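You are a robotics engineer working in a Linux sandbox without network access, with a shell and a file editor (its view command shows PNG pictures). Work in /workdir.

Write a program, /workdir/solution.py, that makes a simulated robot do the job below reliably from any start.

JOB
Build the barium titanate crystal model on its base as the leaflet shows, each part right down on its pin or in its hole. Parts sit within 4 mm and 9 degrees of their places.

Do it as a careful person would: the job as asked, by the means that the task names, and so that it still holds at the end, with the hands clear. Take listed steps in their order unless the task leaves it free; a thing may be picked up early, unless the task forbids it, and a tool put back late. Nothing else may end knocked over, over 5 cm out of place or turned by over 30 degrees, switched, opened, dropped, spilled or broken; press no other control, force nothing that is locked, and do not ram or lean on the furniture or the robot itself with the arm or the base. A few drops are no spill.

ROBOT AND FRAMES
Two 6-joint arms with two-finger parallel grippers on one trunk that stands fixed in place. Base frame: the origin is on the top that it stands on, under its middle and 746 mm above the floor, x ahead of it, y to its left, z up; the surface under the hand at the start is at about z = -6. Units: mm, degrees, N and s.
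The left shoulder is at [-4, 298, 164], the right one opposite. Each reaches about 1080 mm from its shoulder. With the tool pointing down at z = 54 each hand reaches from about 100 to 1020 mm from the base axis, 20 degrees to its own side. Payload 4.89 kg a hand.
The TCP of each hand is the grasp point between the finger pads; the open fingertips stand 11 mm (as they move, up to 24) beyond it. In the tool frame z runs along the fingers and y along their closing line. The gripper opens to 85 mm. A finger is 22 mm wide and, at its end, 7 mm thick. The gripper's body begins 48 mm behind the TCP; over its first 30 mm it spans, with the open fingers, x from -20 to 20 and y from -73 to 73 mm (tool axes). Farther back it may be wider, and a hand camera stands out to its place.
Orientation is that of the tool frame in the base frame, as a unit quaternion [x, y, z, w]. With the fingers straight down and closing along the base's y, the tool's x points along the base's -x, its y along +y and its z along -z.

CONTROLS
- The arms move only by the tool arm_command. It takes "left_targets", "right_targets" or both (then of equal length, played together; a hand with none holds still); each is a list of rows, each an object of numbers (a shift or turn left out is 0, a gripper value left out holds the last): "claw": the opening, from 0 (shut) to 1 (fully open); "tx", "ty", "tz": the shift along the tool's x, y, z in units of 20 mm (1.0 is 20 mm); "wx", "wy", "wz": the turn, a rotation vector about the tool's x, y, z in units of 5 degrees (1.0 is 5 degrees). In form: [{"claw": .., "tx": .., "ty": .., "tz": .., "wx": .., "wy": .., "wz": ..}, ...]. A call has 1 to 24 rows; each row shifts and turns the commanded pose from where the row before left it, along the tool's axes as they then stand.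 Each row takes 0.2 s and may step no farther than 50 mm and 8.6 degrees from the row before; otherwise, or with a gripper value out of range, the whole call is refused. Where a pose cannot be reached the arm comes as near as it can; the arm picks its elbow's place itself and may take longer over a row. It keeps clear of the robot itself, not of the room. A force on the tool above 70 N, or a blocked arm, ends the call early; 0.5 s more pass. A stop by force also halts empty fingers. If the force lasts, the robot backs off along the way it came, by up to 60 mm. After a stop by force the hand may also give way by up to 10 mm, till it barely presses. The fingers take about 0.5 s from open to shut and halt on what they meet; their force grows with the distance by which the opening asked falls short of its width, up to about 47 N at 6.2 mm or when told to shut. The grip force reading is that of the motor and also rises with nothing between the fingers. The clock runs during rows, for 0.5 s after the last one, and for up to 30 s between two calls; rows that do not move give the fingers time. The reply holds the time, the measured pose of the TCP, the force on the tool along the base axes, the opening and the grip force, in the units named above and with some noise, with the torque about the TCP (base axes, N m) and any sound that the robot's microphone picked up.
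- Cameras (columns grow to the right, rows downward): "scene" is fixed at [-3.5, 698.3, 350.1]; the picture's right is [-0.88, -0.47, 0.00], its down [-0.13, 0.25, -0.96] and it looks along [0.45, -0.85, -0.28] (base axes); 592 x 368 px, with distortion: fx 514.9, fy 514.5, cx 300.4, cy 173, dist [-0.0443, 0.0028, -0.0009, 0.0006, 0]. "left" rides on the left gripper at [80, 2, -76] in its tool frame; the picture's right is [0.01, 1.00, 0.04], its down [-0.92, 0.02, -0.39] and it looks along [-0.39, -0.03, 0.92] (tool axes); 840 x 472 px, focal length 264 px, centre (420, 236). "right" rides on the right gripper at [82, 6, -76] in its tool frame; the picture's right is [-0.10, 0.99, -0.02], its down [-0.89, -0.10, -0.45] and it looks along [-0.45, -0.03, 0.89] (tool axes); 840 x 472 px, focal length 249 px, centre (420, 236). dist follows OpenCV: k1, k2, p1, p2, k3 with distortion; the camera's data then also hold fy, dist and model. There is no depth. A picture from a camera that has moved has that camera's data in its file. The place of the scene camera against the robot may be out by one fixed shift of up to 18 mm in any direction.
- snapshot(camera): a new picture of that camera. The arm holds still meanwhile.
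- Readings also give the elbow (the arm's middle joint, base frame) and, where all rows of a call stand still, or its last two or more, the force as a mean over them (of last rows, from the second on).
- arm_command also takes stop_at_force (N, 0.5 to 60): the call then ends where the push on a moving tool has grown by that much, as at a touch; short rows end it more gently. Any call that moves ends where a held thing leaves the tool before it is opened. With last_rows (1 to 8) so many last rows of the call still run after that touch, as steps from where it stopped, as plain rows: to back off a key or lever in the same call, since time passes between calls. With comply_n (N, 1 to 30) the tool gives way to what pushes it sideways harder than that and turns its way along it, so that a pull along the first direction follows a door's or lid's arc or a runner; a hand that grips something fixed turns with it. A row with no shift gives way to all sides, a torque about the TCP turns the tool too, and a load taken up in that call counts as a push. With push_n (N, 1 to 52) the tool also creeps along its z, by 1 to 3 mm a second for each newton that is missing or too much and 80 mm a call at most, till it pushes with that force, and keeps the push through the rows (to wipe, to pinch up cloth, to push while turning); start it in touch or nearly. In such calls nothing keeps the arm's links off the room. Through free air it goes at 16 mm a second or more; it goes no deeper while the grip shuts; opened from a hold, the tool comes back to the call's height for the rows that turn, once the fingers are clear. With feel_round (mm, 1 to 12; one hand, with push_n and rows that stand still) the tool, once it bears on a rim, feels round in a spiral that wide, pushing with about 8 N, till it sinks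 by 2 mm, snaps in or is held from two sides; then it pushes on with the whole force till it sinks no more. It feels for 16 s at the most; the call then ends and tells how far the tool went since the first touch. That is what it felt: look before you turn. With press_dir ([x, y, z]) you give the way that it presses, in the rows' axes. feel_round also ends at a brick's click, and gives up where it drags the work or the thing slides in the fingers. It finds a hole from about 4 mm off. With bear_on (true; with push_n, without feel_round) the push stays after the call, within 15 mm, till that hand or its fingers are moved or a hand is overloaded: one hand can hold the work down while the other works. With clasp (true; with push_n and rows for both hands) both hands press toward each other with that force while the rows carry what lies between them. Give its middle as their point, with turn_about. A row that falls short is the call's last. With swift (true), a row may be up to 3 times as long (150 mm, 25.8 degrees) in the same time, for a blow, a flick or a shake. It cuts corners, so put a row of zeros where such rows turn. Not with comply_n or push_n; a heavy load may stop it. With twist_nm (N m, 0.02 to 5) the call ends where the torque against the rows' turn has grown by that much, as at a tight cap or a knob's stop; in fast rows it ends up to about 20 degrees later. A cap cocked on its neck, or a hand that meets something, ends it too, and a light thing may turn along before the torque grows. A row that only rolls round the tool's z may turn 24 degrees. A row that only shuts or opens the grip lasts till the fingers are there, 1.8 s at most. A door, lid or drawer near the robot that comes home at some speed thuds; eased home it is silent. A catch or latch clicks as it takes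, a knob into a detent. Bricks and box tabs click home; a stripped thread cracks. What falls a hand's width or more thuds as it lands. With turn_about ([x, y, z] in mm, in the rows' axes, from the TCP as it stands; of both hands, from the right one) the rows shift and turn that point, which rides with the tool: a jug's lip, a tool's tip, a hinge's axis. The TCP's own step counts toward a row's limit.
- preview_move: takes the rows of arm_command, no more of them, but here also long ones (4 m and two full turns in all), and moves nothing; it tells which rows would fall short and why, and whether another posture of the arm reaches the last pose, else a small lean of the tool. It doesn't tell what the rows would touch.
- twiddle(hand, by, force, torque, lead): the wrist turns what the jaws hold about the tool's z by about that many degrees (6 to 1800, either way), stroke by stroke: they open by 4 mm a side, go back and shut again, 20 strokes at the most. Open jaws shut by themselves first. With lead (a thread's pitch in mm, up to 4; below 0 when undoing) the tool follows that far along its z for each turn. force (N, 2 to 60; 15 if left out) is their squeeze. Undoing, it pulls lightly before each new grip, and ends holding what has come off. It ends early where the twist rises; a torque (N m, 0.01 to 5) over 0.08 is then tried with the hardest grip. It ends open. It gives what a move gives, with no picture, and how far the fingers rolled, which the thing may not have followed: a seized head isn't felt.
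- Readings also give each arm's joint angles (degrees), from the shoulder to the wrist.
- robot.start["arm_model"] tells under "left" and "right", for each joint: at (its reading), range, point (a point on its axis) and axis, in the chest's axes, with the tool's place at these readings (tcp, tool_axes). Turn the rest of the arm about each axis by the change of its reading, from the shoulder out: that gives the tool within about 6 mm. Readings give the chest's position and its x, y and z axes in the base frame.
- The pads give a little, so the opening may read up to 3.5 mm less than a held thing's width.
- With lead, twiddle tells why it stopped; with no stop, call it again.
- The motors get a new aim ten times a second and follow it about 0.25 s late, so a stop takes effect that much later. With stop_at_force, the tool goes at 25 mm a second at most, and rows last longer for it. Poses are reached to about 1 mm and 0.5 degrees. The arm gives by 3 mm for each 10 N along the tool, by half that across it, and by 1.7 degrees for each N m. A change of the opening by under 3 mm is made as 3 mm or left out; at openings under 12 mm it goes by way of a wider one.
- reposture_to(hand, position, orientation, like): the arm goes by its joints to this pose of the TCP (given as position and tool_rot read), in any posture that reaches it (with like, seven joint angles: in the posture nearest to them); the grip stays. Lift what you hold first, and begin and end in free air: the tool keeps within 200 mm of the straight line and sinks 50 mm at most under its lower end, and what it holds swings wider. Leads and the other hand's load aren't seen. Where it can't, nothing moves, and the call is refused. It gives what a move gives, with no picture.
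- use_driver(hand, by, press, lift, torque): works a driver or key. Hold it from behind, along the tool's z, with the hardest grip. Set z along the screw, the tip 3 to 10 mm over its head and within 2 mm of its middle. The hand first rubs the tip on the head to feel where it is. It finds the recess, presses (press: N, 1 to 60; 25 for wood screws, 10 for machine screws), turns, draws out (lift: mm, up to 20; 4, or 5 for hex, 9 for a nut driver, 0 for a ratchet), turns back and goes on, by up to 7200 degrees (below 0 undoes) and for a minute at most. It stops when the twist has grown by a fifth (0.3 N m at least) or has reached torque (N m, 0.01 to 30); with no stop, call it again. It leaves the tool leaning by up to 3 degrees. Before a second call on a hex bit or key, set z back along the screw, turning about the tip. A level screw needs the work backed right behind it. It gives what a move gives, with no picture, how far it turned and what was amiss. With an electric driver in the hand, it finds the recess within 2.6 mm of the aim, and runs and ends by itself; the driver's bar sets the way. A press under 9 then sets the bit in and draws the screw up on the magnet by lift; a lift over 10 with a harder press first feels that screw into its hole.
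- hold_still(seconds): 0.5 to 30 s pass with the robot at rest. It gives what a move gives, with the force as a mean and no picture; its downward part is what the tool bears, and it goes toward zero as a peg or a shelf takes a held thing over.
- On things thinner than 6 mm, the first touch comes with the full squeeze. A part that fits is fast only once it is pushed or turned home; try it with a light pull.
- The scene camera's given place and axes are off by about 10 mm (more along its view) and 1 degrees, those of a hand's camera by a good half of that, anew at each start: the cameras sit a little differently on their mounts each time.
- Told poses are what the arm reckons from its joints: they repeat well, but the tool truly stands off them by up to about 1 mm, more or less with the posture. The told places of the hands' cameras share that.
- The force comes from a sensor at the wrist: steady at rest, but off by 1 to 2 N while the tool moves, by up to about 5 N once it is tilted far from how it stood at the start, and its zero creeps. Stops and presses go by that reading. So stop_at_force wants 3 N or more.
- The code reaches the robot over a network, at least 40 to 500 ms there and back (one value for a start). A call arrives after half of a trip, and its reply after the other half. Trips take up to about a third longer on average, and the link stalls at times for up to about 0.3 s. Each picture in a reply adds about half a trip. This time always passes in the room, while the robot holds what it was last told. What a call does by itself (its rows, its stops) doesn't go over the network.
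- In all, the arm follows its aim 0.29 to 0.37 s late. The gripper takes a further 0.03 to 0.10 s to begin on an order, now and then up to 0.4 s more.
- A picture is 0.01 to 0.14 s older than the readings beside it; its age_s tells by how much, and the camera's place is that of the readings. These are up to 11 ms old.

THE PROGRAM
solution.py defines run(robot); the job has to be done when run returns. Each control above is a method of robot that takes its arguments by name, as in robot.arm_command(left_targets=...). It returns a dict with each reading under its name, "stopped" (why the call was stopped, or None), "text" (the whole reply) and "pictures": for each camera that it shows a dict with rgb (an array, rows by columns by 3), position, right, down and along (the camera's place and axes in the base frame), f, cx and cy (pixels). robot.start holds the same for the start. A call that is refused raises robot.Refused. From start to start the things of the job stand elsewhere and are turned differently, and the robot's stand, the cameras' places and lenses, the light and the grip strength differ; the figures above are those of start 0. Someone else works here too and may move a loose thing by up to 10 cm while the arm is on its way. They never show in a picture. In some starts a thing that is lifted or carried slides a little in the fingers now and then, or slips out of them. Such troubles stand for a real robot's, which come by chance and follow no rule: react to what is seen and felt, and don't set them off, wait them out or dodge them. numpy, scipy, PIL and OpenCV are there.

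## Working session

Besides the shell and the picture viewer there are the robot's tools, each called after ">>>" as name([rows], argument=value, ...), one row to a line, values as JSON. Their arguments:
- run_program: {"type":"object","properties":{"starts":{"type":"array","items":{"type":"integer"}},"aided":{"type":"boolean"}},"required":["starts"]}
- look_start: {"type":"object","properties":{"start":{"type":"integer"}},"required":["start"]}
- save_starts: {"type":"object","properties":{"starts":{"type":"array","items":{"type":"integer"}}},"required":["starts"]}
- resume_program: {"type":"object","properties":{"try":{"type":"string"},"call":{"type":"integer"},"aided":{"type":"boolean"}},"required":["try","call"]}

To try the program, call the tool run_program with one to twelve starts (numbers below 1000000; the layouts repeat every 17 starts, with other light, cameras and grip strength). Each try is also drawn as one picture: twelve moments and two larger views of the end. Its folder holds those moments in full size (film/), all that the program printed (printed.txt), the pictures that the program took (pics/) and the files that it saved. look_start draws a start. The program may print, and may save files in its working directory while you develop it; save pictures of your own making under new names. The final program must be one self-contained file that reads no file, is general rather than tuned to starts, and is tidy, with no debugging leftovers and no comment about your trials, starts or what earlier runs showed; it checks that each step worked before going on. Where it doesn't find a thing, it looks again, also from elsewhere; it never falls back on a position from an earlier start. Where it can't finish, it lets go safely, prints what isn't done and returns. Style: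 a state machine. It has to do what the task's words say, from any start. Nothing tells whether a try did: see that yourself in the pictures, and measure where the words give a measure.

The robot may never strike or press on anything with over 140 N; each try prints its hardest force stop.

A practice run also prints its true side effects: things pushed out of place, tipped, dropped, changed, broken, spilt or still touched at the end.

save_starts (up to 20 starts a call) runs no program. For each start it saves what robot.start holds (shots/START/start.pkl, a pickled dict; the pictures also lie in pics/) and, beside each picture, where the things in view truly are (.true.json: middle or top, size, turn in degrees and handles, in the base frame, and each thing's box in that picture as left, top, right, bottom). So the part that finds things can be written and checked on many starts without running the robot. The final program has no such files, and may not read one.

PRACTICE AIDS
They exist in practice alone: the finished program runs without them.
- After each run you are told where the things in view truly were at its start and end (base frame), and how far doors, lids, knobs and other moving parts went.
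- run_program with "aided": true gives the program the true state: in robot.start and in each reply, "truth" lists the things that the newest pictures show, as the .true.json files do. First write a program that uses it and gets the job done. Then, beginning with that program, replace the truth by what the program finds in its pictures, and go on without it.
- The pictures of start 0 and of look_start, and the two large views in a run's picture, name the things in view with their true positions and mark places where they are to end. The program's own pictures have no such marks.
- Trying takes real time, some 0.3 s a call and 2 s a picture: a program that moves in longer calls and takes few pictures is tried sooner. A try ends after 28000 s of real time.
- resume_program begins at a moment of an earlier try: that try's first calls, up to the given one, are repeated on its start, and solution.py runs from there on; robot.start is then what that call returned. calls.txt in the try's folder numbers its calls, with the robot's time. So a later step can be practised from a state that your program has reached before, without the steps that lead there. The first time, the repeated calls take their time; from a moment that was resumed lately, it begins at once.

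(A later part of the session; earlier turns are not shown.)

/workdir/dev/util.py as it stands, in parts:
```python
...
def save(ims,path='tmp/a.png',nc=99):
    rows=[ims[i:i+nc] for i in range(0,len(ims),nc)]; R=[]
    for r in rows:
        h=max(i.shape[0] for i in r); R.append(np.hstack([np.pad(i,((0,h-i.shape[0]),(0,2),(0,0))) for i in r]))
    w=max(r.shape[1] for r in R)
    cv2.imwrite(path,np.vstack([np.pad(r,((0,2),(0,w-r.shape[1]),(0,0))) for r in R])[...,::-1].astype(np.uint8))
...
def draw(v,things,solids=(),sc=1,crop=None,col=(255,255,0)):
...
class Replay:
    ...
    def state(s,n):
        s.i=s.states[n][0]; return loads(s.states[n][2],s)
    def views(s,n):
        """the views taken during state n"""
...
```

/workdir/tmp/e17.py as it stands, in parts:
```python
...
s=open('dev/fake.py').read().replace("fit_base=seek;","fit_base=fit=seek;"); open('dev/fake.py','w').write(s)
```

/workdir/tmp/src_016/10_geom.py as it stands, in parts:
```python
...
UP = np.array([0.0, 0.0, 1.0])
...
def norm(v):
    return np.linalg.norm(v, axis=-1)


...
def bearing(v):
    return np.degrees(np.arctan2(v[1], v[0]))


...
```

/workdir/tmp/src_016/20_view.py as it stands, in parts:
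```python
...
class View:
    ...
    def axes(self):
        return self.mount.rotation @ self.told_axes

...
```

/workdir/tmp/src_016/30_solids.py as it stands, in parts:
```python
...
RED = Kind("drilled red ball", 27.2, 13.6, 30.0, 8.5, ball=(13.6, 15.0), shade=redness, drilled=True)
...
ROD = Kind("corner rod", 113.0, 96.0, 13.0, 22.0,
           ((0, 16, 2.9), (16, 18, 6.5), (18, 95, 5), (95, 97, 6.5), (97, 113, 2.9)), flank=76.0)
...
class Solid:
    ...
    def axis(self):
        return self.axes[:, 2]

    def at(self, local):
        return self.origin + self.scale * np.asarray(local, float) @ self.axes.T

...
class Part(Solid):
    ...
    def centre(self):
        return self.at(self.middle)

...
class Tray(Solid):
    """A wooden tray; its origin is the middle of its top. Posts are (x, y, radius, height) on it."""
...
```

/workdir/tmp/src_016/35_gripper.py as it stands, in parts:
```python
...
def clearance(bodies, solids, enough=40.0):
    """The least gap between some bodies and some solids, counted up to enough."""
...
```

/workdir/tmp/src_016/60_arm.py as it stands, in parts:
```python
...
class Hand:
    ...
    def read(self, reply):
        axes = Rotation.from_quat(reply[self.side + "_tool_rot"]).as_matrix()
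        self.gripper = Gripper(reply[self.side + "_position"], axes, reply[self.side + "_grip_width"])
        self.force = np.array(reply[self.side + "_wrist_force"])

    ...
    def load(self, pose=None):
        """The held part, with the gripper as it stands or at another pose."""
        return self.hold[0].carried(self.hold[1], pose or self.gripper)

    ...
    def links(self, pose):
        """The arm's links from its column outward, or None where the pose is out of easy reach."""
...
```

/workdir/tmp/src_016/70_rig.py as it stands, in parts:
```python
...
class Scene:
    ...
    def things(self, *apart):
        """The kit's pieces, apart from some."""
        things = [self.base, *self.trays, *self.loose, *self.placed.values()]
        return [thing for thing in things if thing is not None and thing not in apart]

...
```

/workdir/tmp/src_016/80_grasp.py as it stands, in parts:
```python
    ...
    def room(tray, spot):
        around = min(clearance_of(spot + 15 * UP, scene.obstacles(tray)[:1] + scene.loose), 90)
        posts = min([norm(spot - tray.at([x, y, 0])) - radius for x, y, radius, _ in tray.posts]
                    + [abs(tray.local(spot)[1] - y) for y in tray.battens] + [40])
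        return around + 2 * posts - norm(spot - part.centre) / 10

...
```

```bash
cd /workdir; cat > dev/lg.sh <<'E'
#!/bin/bash
# lg.sh run from to [pattern]
awk -v a=$2 -v b=$3 '{n=substr($1,2)+0; if(n>=a&&n<=b)print}' runs/$1/out.txt | grep -E "${4:-.}" | sed -E 's/err \[[^]]*\] \[[^]]*\] //; s/\[\(.(Rod|Ball)Tray[^]]*\] //; s/; the commanded.*//; s/ +/ /g; s/([0-9]\.[0-9])[0-9]+([] ])/\1\2/g' | cut -c1-${5:-170}
E
chmod +x dev/lg.sh; sed -i 's/; s\/(\[0-9\]\\.\[0-9\])\[0-9\]+(\[\] \])\/\\1\\2\/g//' dev/lg.sh; cat dev/lg.sh; dev/lg.sh 017_start147 622 880 '!!|LAY|evidence|lacking|sighted|depth' | head -60
```

```text
#!/bin/bash
# lg.sh run from to [pattern]
awk -v a=$2 -v b=$3 '{n=substr($1,2)+0; if(n>=a&&n<=b)print}' runs/$1/out.txt | grep -E "${4:-.}" | sed -E 's/err \[[^]]*\] \[[^]]*\] //; s/\[\(.(Rod|Ball)Tray[^]]*\] //; s/; the commanded.*//; s/ +/ /g' | cut -c1-${5:-170}
[622] !! DROP 17
[622] !! slip 
[636] evidence green ball [ 413.03 -303.1 17.33] 1.05
[636] [ 391.63 -251.56 1.38] 4 lacking [] tilted green ball [ 306.72 -114.19 27.77] 85.0; green ball [ 468.74 -326.12 15.78] 85.0; green ball [ 422.44 -314.62 10.39] 64.4
[639] sighted green ball [ 0.5 0.02 -0.03] 1.00 64 -35.45 [ 0.21 -0.15 -0.97] 51.16
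[641] sighted green ball [-0.06 -0.44 -0. ] 0.94 64 -35.74 [ 0.21 -0.15 -0.97] 51.16
[644] == LAY_DOWN 17 #145 cpu 343
[647] depth0 [-0.02 -0.08 -2.41]
[662] [ 388.66 -277.54 1.38] 4 lacking [] tilted green ball [ 306.72 -114.19 27.77] 85.0; green ball [ 467.54 -326.77 15.54] 85.0; green ball [ 398.04 -288.38 10.21] 64.7
[665] sighted green ball [ 0.03 -0.47 -0. ] 1.00 46 25.57 [ 0. 0. -1.] 51.16
[667] sighted green ball [0.21 0.03 0.03] 0.95 44 25.57 [-0. 0. -1.] 51.16
[670] == LAY_DOWN 17 #149 cpu 396
[673] depth0 [-0.33 0.39 -2.64]
[687] [ 388.02 -277.21 1.38] 4 lacking [] tilted green ball [ 306.72 -114.19 27.77] 85.0; green ball [ 468.92 -326.25 15.43] 85.2; green ball [ 397.53 -287.61 9.3 ] 62.4;
[690] sighted green ball [ 0.84 -0.56 0. ] 0.88 64 -48.12 [ 0.33 -0.37 -0.87] 51.16
[692] sighted green ball [ 0.4 -0.73 0.02] 0.86 64 -48.53 [ 0.33 -0.38 -0.87] 51.16
[695] == LAY_DOWN 17 #153 cpu 439
[698] depth0 [ 0.54 0.12 -1.29]
[712] [ 389.07 -277.39 1.38] 4 lacking [] tilted green ball [ 306.72 -114.19 27.77] 85.0; green ball [ 480.55 -357.2 16.83] 90.0;
[715] sighted green ball [ 0.07 -0.06 0.01] 1.00 64 45.00 [ 0. 0. -1.] 51.16
[717] sighted green ball [ 0.23 -0.29 0.01] 0.84 64 44.99 [ 0. -0. -1.] 51.16
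[727] depth0 [ 1.14 0.65 -0.1 ]
[740] sighted green ball [ 0.45 0.54 -0.01] 1.00 34 110.00 [ 0.24 -0.66 -0.71] 51.16
[742] sighted green ball [-0.54 0.61 0.01] 0.94 34 110.00 [ 0.24 -0.66 -0.71] 51.16
[745] == LAY_DOWN 18 #163 cpu 488
[748] depth0 [ 0.04 -0.73 -3.13]
[762] [ 457.63 -345.85 1.38] 4 lacking [] tilted green ball [ 306.72 -114.19 27.77] 85.0; green ball [ 452.37 -331.24 15.25] 85.0;
[765] sighted green ball [ 0.08 0.15 -0.01] 1.00 35 -53.89 [-0.15 0.21 -0.97] 51.16
[767] sighted green ball [ 0.44 -0.5 -0.01] 1.00 38 -53.89 [-0.15 0.21 -0.97] 51.16
[770] == LAY_DOWN 18 #167 cpu 537
[773] depth0 [-0.32 0.11 -3.07]
[787] [ 457.04 -345.33 1.38] 4 lacking [] tilted green ball [ 306.72 -114.19 27.77] 85.0; green ball [ 463.4 -359.8 16.94] 90.0;
[790] sighted green ball [ 0.38 0.07 -0.01] 1.00 39 -20.00 [ 0.24 -0.09 -0.97] 51.16
[792] sighted green ball [-0.34 -0.23 0.03] 0.98 44 -20.00 [ 0.24 -0.09 -0.97] 51.16
[795] == LAY_DOWN 18 #171 cpu 584
[798] depth0 [ 0.05 0.13 -2.99]
[812] [ 457.73 -345.21 1.38] 4 lacking [] tilted green ball [ 306.72 -114.19 27.77] 85.0; green ball [ 464.97 -359.95 17.19] 90.0;
[815] sighted green ball [ 0.13 0.06 -0.01] 1.00 43 -20.00 [ 0.47 -0.17 -0.87] 51.16
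[817] sighted green ball [ 0.73 -0.18 0. ] 0.89 47 -20.00 [ 0.47 -0.17 -0.87] 51.16
[820] == LAY_DOWN 18 #175 cpu 628
[823] depth0 [ 0.05 0.11 -2.79]
[837] [ 457.51 -345.22 1.38] 4 lacking [] tilted green ball [ 306.72 -114.19 27.77] 85.0; green ball [ 450.5 -329.21 15.7 ] 85.0;
[840] sighted green ball [ 0.1 -0.25 -0.01] 1.00 36 6.11 [ 0. 0. -1.] 51.16
[842] sighted green ball [ 0.15 -0.17 0.01] 1.00 35 6.11 [-0. -0. -1.] 51.16
[845] == LAY_DOWN 18 #179 cpu 665
[848] depth0 [ 0.1 -0.25 -2.8 ]
[862] [ 457.71 -345.77 1.38] 4 lacking [] tilted green ball [ 306.72 -114.19 27.77] 85.0; green ball [ 450.54 -330.39 17.37] 90.0;
[865] sighted green ball [ 0.17 0.07 -0.01] 1.00 35 -20.00 [-0.24 0.09 -0.97] 51.16
[867] sighted green ball [ 0.27 -0.72 -0.01] 1.00 36 -20.00 [-0.24 0.09 -0.97] 51.16
[870] == LAY_DOWN 18 #183 cpu 698
[873] depth0 [ 0.29 0.5 -2.91]
```

```bash
cd /workdir && cat > dev/t23.py <<'E'
exec(open('dev/util.py').read())
note=lambda *a:0
R=Replay('runs/017_start147')
for n in (145,149,163,167,171):
    b=R.state(n); h=b.hand; sc=b.scene; p=h.load(); a=R.state(n+1)
    print(n,'held tilt',round(p.tilt),'axis in tool',(p.axis@h.gripper.axes).round(2),'after tool axis',a.hand.aim.axis.round(2),'end tilt',round(a.scene.loose[-1].tilt))
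    tr=[t for t in R.calls[R.states[n][0]-4][2]['truth'] if 'green' in t['name']]; t=min(tr,key=lambda t:norm(np.array(t['centre'])[:2]-p.centre[:2])); print({k:v for k,v in t.items() if k not in('name','box')})
vs=R.views(168); b=R.state(169); sc=b.scene; p=sc.loose[-1]
save([draw(v,[p],sc.things(),sc=4,crop=(p.centre,150,130))[::-1,::-1] for v in vs],nc=4)
E
python dev/t23.py
```

```text
145 held tilt 65 axis in tool [ 0.73  0.23 -0.64] after tool axis [ 0.21 -0.15 -0.97] end tilt 65
{'centre': [414.0, -303.0, 17.0], 'size': [35.0, 33.0, 33.0], 'yaw': 22.0, 'tilt': 64, 'foot_top_z': [-11.0, 46.0]}
149 held tilt 65 axis in tool [ 0.23  0.87 -0.43] after tool axis [ 0. -0. -1.] end tilt 65
{'centre': [389.0, -278.0, 17.0], 'size': [35.0, 33.0, 33.0], 'yaw': 22.0, 'tilt': 64, 'foot_top_z': [-11.0, 46.0]}
163 held tilt 90 axis in tool [-0.71  0.   -0.71] after tool axis [ 0.24 -0.67 -0.71] end tilt 90
{'centre': [475.0, -342.0, 17.0], 'size': [35.0, 33.0, 33.0], 'yaw': -158.0, 'tilt': 90, 'foot_top_z': [-6.0, 41.0]}
167 held tilt 85 axis in tool [-0.91 -0.26 -0.33] after tool axis [-0.15  0.21 -0.97] end tilt 85
{'centre': [459.0, -347.0, 17.0], 'size': [35.0, 33.0, 33.0], 'yaw': -158.0, 'tilt': 90, 'foot_top_z': [-6.0, 41.0]}
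171 held tilt 90 axis in tool [ 0.69  0.7  -0.18] after tool axis [ 0.24 -0.09 -0.97] end tilt 90
{'centre': [457.0, -345.0, 17.0], 'size': [35.0, 33.0, 33.0], 'yaw': -158.0, 'tilt': 90, 'foot_top_z': [-6.0, 41.0]}
```

View /workdir/tmp/a.png

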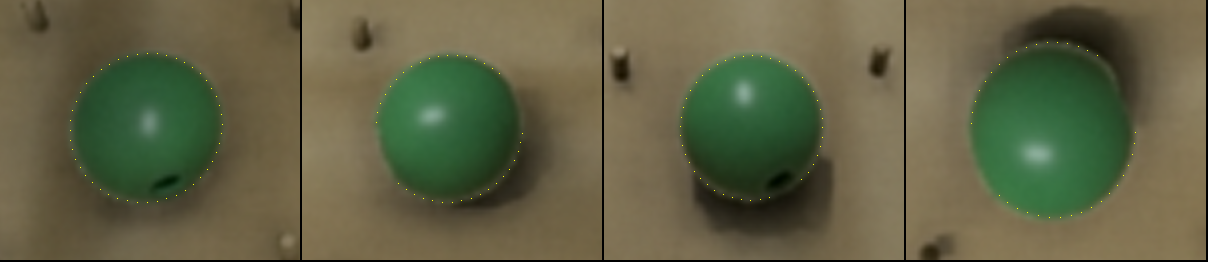

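```bash
cd /workdir && dev/lg.sh 017_start145 334 480 '!!|LAY|SURVEY|fallen|rod \[|lacking' 150 | head -36; echo; dev/lg.sh 017_start149 308 396 '!!|LAY|SURVEY|fallen|\] rod \[|lacking' 150 | head -30
```

```text
[334] !! DROP 11
[334] !! slip 
[336] == SURVEY 11 #78 cpu 89
[350] fallen 0.46 0.42 0.40 0.25 0.24 0.23 0.22 0.20
[350] rod [ 436.49 -261.76 -0.89] 92.42 0.44 470
[350] rod [ 436.73 -262.71 -1.88] 95.32 0.44 468
[350] rod [ 436.41 -260.93 -0.6 ] 89.27 0.44 476
[350] [ 391.15 -261.69 15.74] 4 lacking ['corner rod'] tilted green ball [ 117.55 -171.42 4.03] 63.6;
[350] == SURVEY 11 #79 cpu 99
[362] fallen 0.19 0.19 0.14 0.13 0.11 0.11 0.11 0.10
[362] [349.05 129.08 5.72] 4 lacking ['corner rod'] tilted green ball [ 117.55 -171.42 4.03] 63.6;
[362] == SURVEY 11 #80 cpu 107
[374] rod [ 267.85 -469.97 58.55] 0.08 0.75 456
[374] [ 292.77 -440.62 5.72] 4 lacking [] tilted green ball [ 117.55 -171.42 4.03] 63.6;
[377] sighted corner rod [0.7 0.23 0.01] 0.88 109 -0.00 [-0. 0. -1.] 28.18
[397] sighted corner rod [ 0.65 0.69 -0. ] 0.60 103 45.00 [-0.18 -0.18 -0.97] 28.18
[403] !! DROP 12
[403] !! slip 
[405] == SURVEY 12 #91 cpu 121
[417] fallen 0.48 0.37 0.31 0.30 0.28 0.26 0.25 0.24
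[417] rod [ 469.53 -252.03 -0.2 ] 94.47 0.46 506
[417] rod [ 469.31 -252.2 0.24] 92.42 0.48 509
[417] [ 330.07 -333.65 5.72] 4 lacking [] tilted green ball [ 117.55 -171.42 4.03] 63.6; corner rod [ 462.42 -199.75 -2. ] 87.6;
[417] !! no corner rod is within reach 
[418] == SURVEY 12 #94 cpu 137
[430] rod [ 267.7 -470.32 58.85] 0.15 0.62 453
[430] [ 267.94 -470.44 5.72] 4 lacking [] tilted green ball [ 117.55 -171.42 4.03] 63.6;
[430] !! no corner rod is within reach 
[431] == SURVEY 12 #97 cpu 150
[444] [ 267.72 -470.34 5.72] 4 lacking [] tilted green ball [ 117.55 -171.42 4.03] 63.6;
[444] !! no corner rod is within reach 
[445] == SURVEY 12 #100 cpu 162
[458] [ 268.12 -470.05 5.72] 4 lacking [] tilted green ball [ 117.55 -171.42 4.03] 63.6;
[458] !! no corner rod is within reach 
[459] == SURVEY 12 #103 cpu 175
[471] [ 268.05 -470.08 5.72] 4 lacking [] tilted green ball [ 117.55 -171.42 4.03] 63.6;

[308] !! DROP 11
[308] !! slip 
[310] == SURVEY 11 #73 cpu 92
[326] fallen 0.25 0.24 0.24 0.16 0.16 0.15 0.14 0.14
[326] [450.58 66.52 13.79] 4 lacking ['corner rod'] tilted
[326] == SURVEY 11 #74 cpu 101
[338] fallen 0.30 0.21 0.21 0.17 0.17 0.17 0.17 0.16
[338] [328.85 282.51 3.77] 4 lacking ['corner rod'] tilted
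[338] == SURVEY 11 #75 cpu 110
[350] fallen 0.37 0.28 0.28 0.26 0.25 0.24 0.24 0.23
[350] [ 360.4 -255.22 3.77] 4 lacking ['corner rod'] tilted
[350] == SURVEY 11 #76 cpu 120
[366] fallen 0.39 0.34 0.22 0.20 0.19 0.17 0.17 0.16
[366] rod [517.88 80.55 -6.47] 85.94 0.47 445
[366] [396.6 4.91 13.79] 4 lacking [] tilted corner rod [523.03 26.11 -10.35] 85.9;
[396] !! DROP 12
[396] !! slip 
```

```bash
cd /workdir && cat > dev/t23.py <<'E'
exec(open('dev/util.py').read())
note=lambda *a:0
ims=[]
for run,n in (('017_start145',91),('017_start149',76)):
    R=Replay('runs/'+run); vs=R.views(n); b=R.state(n+1); sc=b.scene; p=[p for p in sc.loose if p.kind is ROD and not p.stands][0]
    ims+=[draw(v,[p],sc.things(),sc=2,crop=(p.centre,165,165))[::-1,::-1] for v in vs]
    print([(x.kind.name,x.centre.round()) for x in sc.loose if x.kind is ROD], [(x.origin.round(),x.half.round()) for x in sc.room[3:]])
save(ims,nc=4)
E
python dev/t23.py; dev/lg.sh 017_start145 397 403 . 150; dev/lg.sh 017_start145 417 418 . 150
```

```text
[('corner rod', array([ 268., -470.,   59.])), ('corner rod', array([ 268., -470.,   59.])), ('corner rod', array([ 469., -252.,    0.]))] [(array([448., 675.,  -4.]), array([ 200., 2000.,  350.])), (array([ 294., -908.,   -4.]), array([ 200., 2000., 1500.]))]
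[('corner rod', array([ 277., -306.,   61.])), ('corner rod', array([ 353., -286.,   59.])), ('corner rod', array([ 393., -296.,   61.])), ('corner rod', array([518.,  81.,  -6.]))] [(array([383., 870.,  -6.]), array([ 200., 2000.,  350.])), (array([ 423., -719.,   -6.]), array([ 200., 2000., 1500.]))]
[397] sighted corner rod [ 0.65 0.69 -0. ] 0.60 103 45.00 [-0.18 -0.18 -0.97] 28.18
[397] neighbours co0.74 co0.58 sq0.82 co0.74
[397] == GRASP 12 #88 cpu 120
[398] right 12 t 614.00 [ 247.78 -491.96 97.86] F [-0.4 -0.7 -0.1] w 27.90 None 
[399] right 2 t 615.40 [ 247.85 -492. 97.99] F [-0.5 -0.9 0.2] w 11.60 None 
[400] right 5 t 617.10 [ 247.97 -492.07 126.08] F [-0.7 -0.8 -0.9] w 11.60 None 
[400] == CARRY 12 #89 cpu 120
[402] right 13 t 621.00 [ 329.73 -334.27 241.58] F [-0.6 -0.9 -0.9] w 25.30 None {'heard': 'thud'}
[403] right 2 t 622.20 [ 329.93 -334.07 241.38] F [-0.6 -1. -0.9] w 0.00 None 
[403] !! DROP 12
[403] !! slip 
[403] == RECOVER 12 #90 cpu 121
[417] tray [ 292.83 -440.48 5.72] 0.85
[417] fallen 0.48 0.37 0.31 0.30 0.28 0.26 0.25 0.24
[417] rod [ 469.53 -252.03 -0.2 ] 94.47 0.46 506
[417] rod [ 469.31 -252.2 0.24] 92.42 0.48 509
[417] [ 330.07 -333.65 5.72] 4 lacking [] tilted green ball [ 117.55 -171.42 4.03] 63.6; corner rod [ 462.42 -199.75 -2. ] 87.6;
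[417] == APPROACH 12 #92 cpu 131
[417] !! no corner rod is within reach 
[417] == RECOVER 12 #93 cpu 137
[418] == SURVEY 12 #94 cpu 137
```

View /workdir/tmp/a.png

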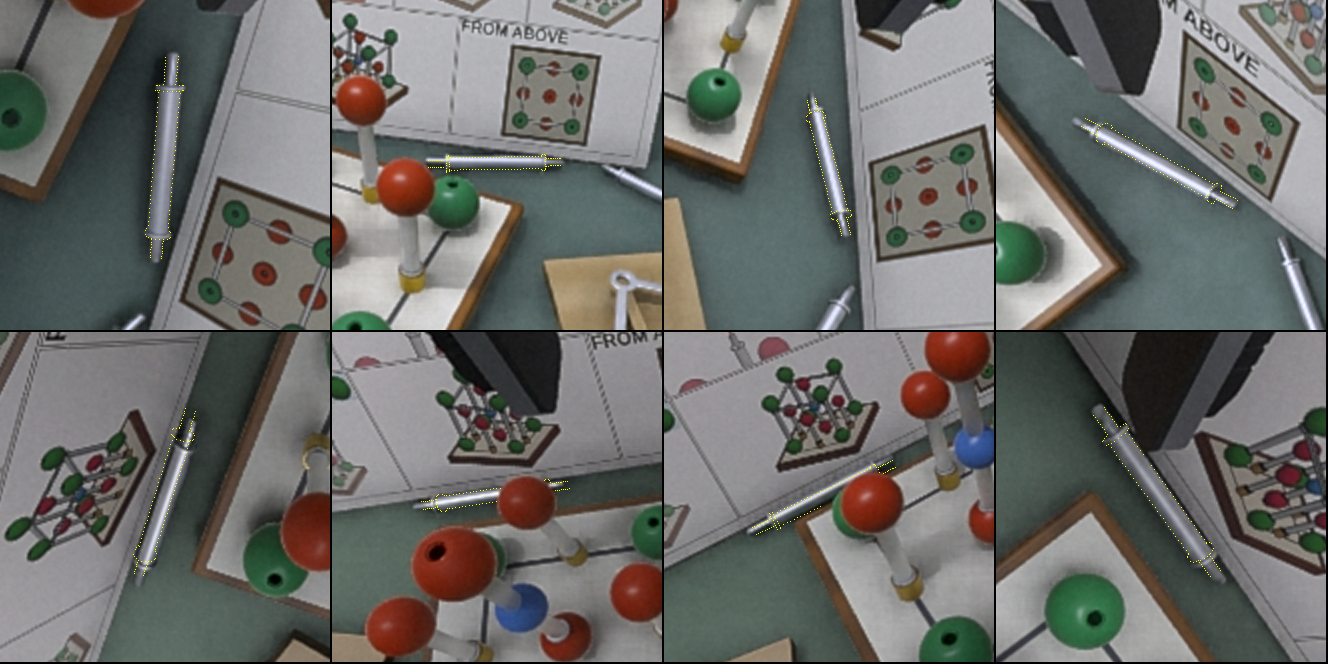

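```bash
cd /workdir && dev/lg.sh 017_start146 501 700 '!!|LAY|stopped in|sighted' 210 | head -24; echo; dev/lg.sh 017_start151 347 430 '!!|LAY|lacking' 260 | head -5;  echo; dev/lg.sh 017_start142 266 600 '!!|LAY|lacking|evidence|sighted' 160 | head -30 | awk 'NR<5||NR>22'
cat > dev/t23.py <<'E'
exec(open('dev/util.py').read())
note=lambda *a:0
ims=[]
for run,c in (('017_start141',307),('017_start151',347)):
    R=Replay('runs/'+run); n=min(i for i,s in enumerate(R.states) if s[0]>c and s[1]=='SURVEY'); vs=R.views(n); b=R.state(n+1); sc=b.scene; print(n)
    ims+=[draw(v,sc.loose,sc.things(),sc=1.5,crop=(sc.base.at(30*UP),220,200))[::-1,::-1] for v in vs[:3]]
    print([(x.kind.name,x.centre.round(),round(x.tilt)) for x in sc.loose if not x.stands or x.kind is RED])
save(ims,nc=3)
E
python dev/t23.py
```

```text
[501] !! DROP 17
[501] !! slip 
[511] right 24 t 865.60 [ 376.05 -195.83 511.32] F [1. 1.2 1. ] w 84.90 stopped in row 5 (right hand): the arm was blocked (forearm on something outside)
[511] !! the right arm was stopped on its way 
[517] right 21 t 875.20 [ 320.46 -201.45 330. ] F [1. 0.4 1. ] w 84.90 stopped in row 4 (right hand): the arm was blocked (forearm on something outside)
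[517] !! the right arm was stopped on its way 
[534] sighted green ball [-0.25 -0.23 0.02] 0.95 64 60.00 [-0.25 -0.43 -0.87] 50.42
[536] sighted green ball [0.25 0.05 0.02] 0.77 64 60.00 [-0.25 -0.43 -0.87] 50.42
[546] right 14 t 926.20 [444.2 -88.67 156.12] F [-1.3 0.4 0.7] w 32.70 stopped in row 14 (right hand): the force on the tool changed by as much as was asked
[559] sighted green ball [ 0.44 -0.7 0.01] 0.91 34 20.19 [-0.66 -0.24 -0.71] 50.42
[561] sighted green ball [ 0.17 -0.28 -0. ] 0.83 35 20.19 [-0.66 -0.24 -0.71] 50.42
[564] == LAY_DOWN 18 #134 cpu 181
[585] sighted green ball [ 0.06 0.13 -0. ] 1.00 48 -0.89 [ 0. 0. -1.] 50.42
[587] sighted green ball [-0.01 -0.15 0.01] 0.85 48 -0.89 [-0. 0. -1.] 50.42
[590] == LAY_DOWN 18 #138 cpu 218
[610] sighted green ball [ 0.3 -0.07 0. ] 0.98 48 -1.22 [ 0. 0. -1.] 50.42
[612] sighted green ball [-0.04 0.17 0.01] 0.89 46 -1.22 [ 0. 0. -1.] 50.42
[615] == LAY_DOWN 18 #142 cpu 253
[635] sighted green ball [-0. -0.09 -0.01] 0.91 64 57.64 [ 0. 0. -1.] 50.42
[637] sighted green ball [0.03 0.43 0.03] 0.94 64 57.73 [-0. -0. -1.] 50.42
[640] == LAY_DOWN 18 #146 cpu 286
[660] sighted green ball [-0.05 0.04 -0.01] 0.94 64 73.00 [ 0.08 0.25 -0.97] 50.42
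[662] sighted green ball [0.01 0.32 0.03] 0.91 64 72.99 [ 0.08 0.25 -0.97] 50.42
[665] == LAY_DOWN 18 #150 cpu 313

[347] !! DROP 9
[347] !! slip 
[366] [295.26 -84.83 10.26] 4 lacking [] tilted drilled red ball [ 232.13 -198.73 -0.27] 31.1;
[366] !! no drilled red ball is within reach 
[380] [ 232.86 -191.87 -9.3 ] 4 lacking [] tilted drilled red ball [ 232.74 -197.5 -1.16] 27.0;

[266] !! DROP 9
[266] !! slip 
[280] evidence blue centre ball [ 304.92 -446.97 13.77] 0.40
[280] [ 307.51 -383.97 1.86] 4 lacking ['blue centre ball'] tilted
[468] [570.39 204.38 -7.54] 4 lacking ['blue centre ball'] tilted
[480] [ 570.39 -435.62 -7.54] 4 lacking ['blue centre ball'] tilted
[492] [380.39 364.38 -7.54] 4 lacking ['blue centre ball'] tilted
[504] evidence blue centre ball [ 305.2 -447.12 13.51] 0.41
[504] [ 380.39 -595.62 -7.54] 4 lacking ['blue centre ball'] tilted
[504] !! no blue centre ball is within reach 
[517] [357.37 181.37 1.86] 4 lacking ['blue centre ball'] tilted
[529] evidence blue centre ball [ 305.05 -447.16 14.07] 0.37
59
[('drilled red ball', array([ 244., -208.,   23.]), 2), ('stalked red ball', array([354., 104.,  29.]), 81), ('stalked red ball', array([259., -26.,  29.]), 80)]
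76
[('drilled red ball', array([ 233., -192.,   11.]), 31)]
```

View /workdir/tmp/a.png

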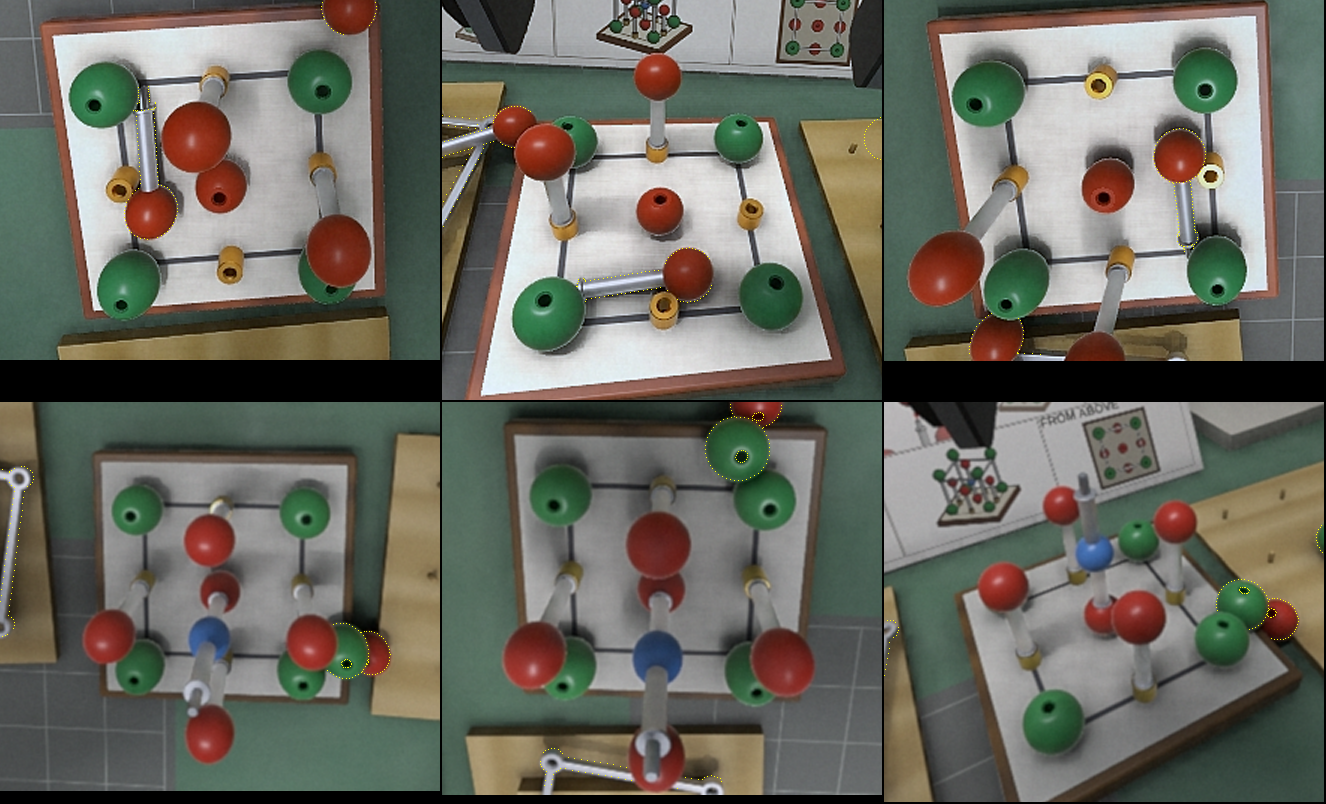

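```bash
cd /workdir && cat > dev/t23.py <<'E'
exec(open('dev/util.py').read())
note=lambda *a:0
R=Replay('runs/017_start146'); n=max(i for i,s in enumerate(R.states) if s[0]<=505); b=R.state(n); sc=b.scene; h=b.rig.hands[1]
print([(x.origin.round(),x.half.round(),round(bearing(x.axes[:,0]))) for x in sc.room])
for i in range(503,523):
    c=R.calls[i]
    if c[0]=='arm_command' and 'right_targets' in c[1]:
        r=c[2]; h.read(r); l=h.links(h.gripper)
        print(i,h.gripper.origin,h.gripper.axis,r['right_joint angles'],r['right_elbow'],l and (l[2].end.round(),[round(clearance([x],sc.room,200)) for x in l]), (r['stopped'] or '')[:20])
E
python dev/t23.py; grep -E 'wall|leaflet' runs/017_start146/out.txt | tail -n 3
```

```text
[(array([381., -28., -53.]), array([2000., 2000.,   50.]), 0), (array([646.,  -5., 177.]), array([218., 306.,  29.]), -6), (array([909., -38.,  -3.]), array([ 200., 2000., 1500.]), -6), (array([481., 789.,  -3.]), array([ 200., 2000.,  350.]), 83), (array([ 288., -787.,   -3.]), array([ 200., 2000., 1500.]), -97)]
504 [439.  -33.6 217.1] [-0.   -0.38 -0.92] [38.9, 16.7, 0.0, 88.9, 90.9, 107.2, 131.2] [150.1, -337.9, 571.2] (array([ 150., -338.,  571.]), [97, 112, 165, 185, 189, 200, 200]) 
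507 [306.8 -66.  213.4] [ 0.35 -0.   -0.94] [45.3, -11.7, 0.0, 126.6, 129.4, 104.5, 43.4] [-4.9, -475.9, 580.1] (array([  -6., -476.,  580.]), [94, 97, 9, 29, 200, 200, 200]) 
510 [307.1 -65.4 301.8] [ 0.35  0.   -0.94] [45.3, -15.8, 0.0, 116.1, 114.9, 104.4, 43.4] [-27.0, -497.9, 573.1] (array([ -27., -498.,  573.]), [94, 73, -15, 5, 200, 200, 200]) stopped in row 5 (ri
516 [310.5 -52.4 329.1] [ 0.34 -0.01 -0.94] [46.3, -14.2, 0.0, 110.6, 110.3, 104.7, 44.5] [-17.2, -489.9, 575.9] (array([ -17., -490.,  576.]), [93, 80, -6, 14, 200, 200, 200]) stopped in row 4 (ri
519 [ 397.2 -285.   449.4] [-0.   -0.03 -1.  ] [1.4, -17.9, 0.0, 89.6, 71.4, 91.7, 91.3] [-71.1, -416.1, 567.9] (array([ -71., -416.,  569.]), [102, 112, 61, 81, 103, 200, 200]) 
520 [ 397.6 -284.8  252.5] [-0.   -0.03 -1.  ] [1.4, -19.8, 0.0, 119.9, 99.9, 91.7, 91.4] [-83.9, -416.9, 564.1] (array([ -84., -417.,  564.]), [102, 112, 59, 79, 103, 200, 200]) 
[34] leaflet 0.74 [521.59   2.46  -3.36] -6.00 [-288.  300.]
[34] wall 0.02 628.00 83
[34] wall 0.02 570.00 -97
```

View /workdir/runs/017_start146/film.png

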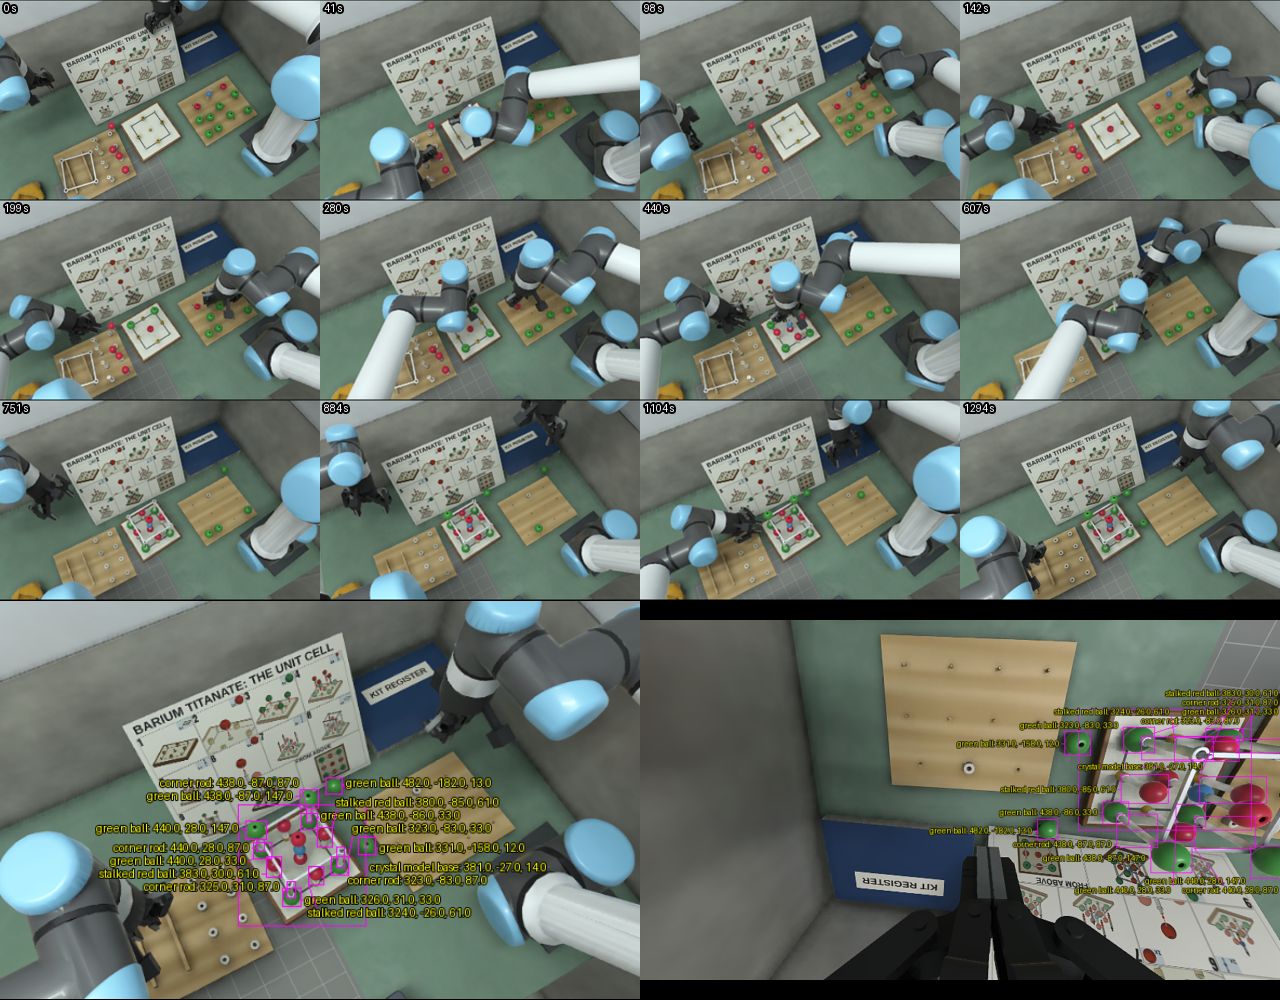

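```bash
cd /workdir
for d in runs/01[0,2,3,6]_start*; do s=${d##*start}; echo "$((s%17)) $(grep ' wall' $d/out.txt | awk '{printf "%s/%s ", $4+0, $5}') L$(grep leaflet $d/out.txt | tail -n 1 | sed -E 's/.*\] (-?[0-9.]+) \[.*/\1/')"; done | sort -n
```

```text
0 632/91 560/-89 642/92 554/-88 642/92 556/-88  L2.00
0 666/91 546/-89 642/92 554/-89 642/92 556/-88  L2.00
1 660/84 534/-96 660/84 532/-96 660/84 540/-96  L-6.00
1 662/81 548/-96 660/84 538/-95 660/84 540/-96  L-6.00
2 678/92 524/-85 660/92 536/-86 658/92 544/-86  L4.00
3 636/90 566/-89 642/90 556/-89 642/90 558/-90  L-4.00
4 632/82 574/-97 644/82 572/-97 644/81 558/-96  L-6.00
4 644/81 548/-97 644/81 544/-97 644/82 556/-96  L-6.00
5 638/96 550/-84 640/96 544/-84 640/96 560/-84  L4.00
6 644/86 542/-90 656/89 532/-90 656/88 544/-91  L0.00
7 666/91 528/-88 670/92 532/-89 670/92 530/-88  L-2.00
7 666/91 550/-88 670/92 538/-88 670/92 530/-88  L-2.00
8 648/85 546/-94 662/84 542/-93 662/84 542/-93  L0.00
8 674/87 532/-92 660/87 540/-92 660/87 540/-93  L0.00
8 674/87 550/-93 662/84 556/-93 660/85 540/-93  L0.00
9 652/84 574/-95 646/83 574/-95 646/83 556/-94  L-2.00
10 634/84 566/-97 628/83 566/-97 628/83 570/-97  L-6.00
11 644/94 554/-86 646/94 556/-86 646/94 552/-86  L6.00
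12 650/92 538/-88 656/92 542/-88 656/92 546/-89  L0.00
13 662/91 518/-87 668/92 520/-88 668/92 530/-88  L4.00
14 644/91 556/-91 648/90 550/-90 648/90 552/-90  L0.00
15 654/85 534/-94 658/85 534/-94 656/85 544/-95  L-6.00
15 660/84 534/-95 658/85 540/-96 656/85 542/-95  L-6.00
15 664/84 530/-96 656/84 540/-96 656/85 544/-95  L-6.00
16 642/85 568/-96 648/85 566/-96 648/85 552/-96  L-6.00
16 656/85 552/-95 648/85 550/-95 648/85 550/-95  L-6.00
```

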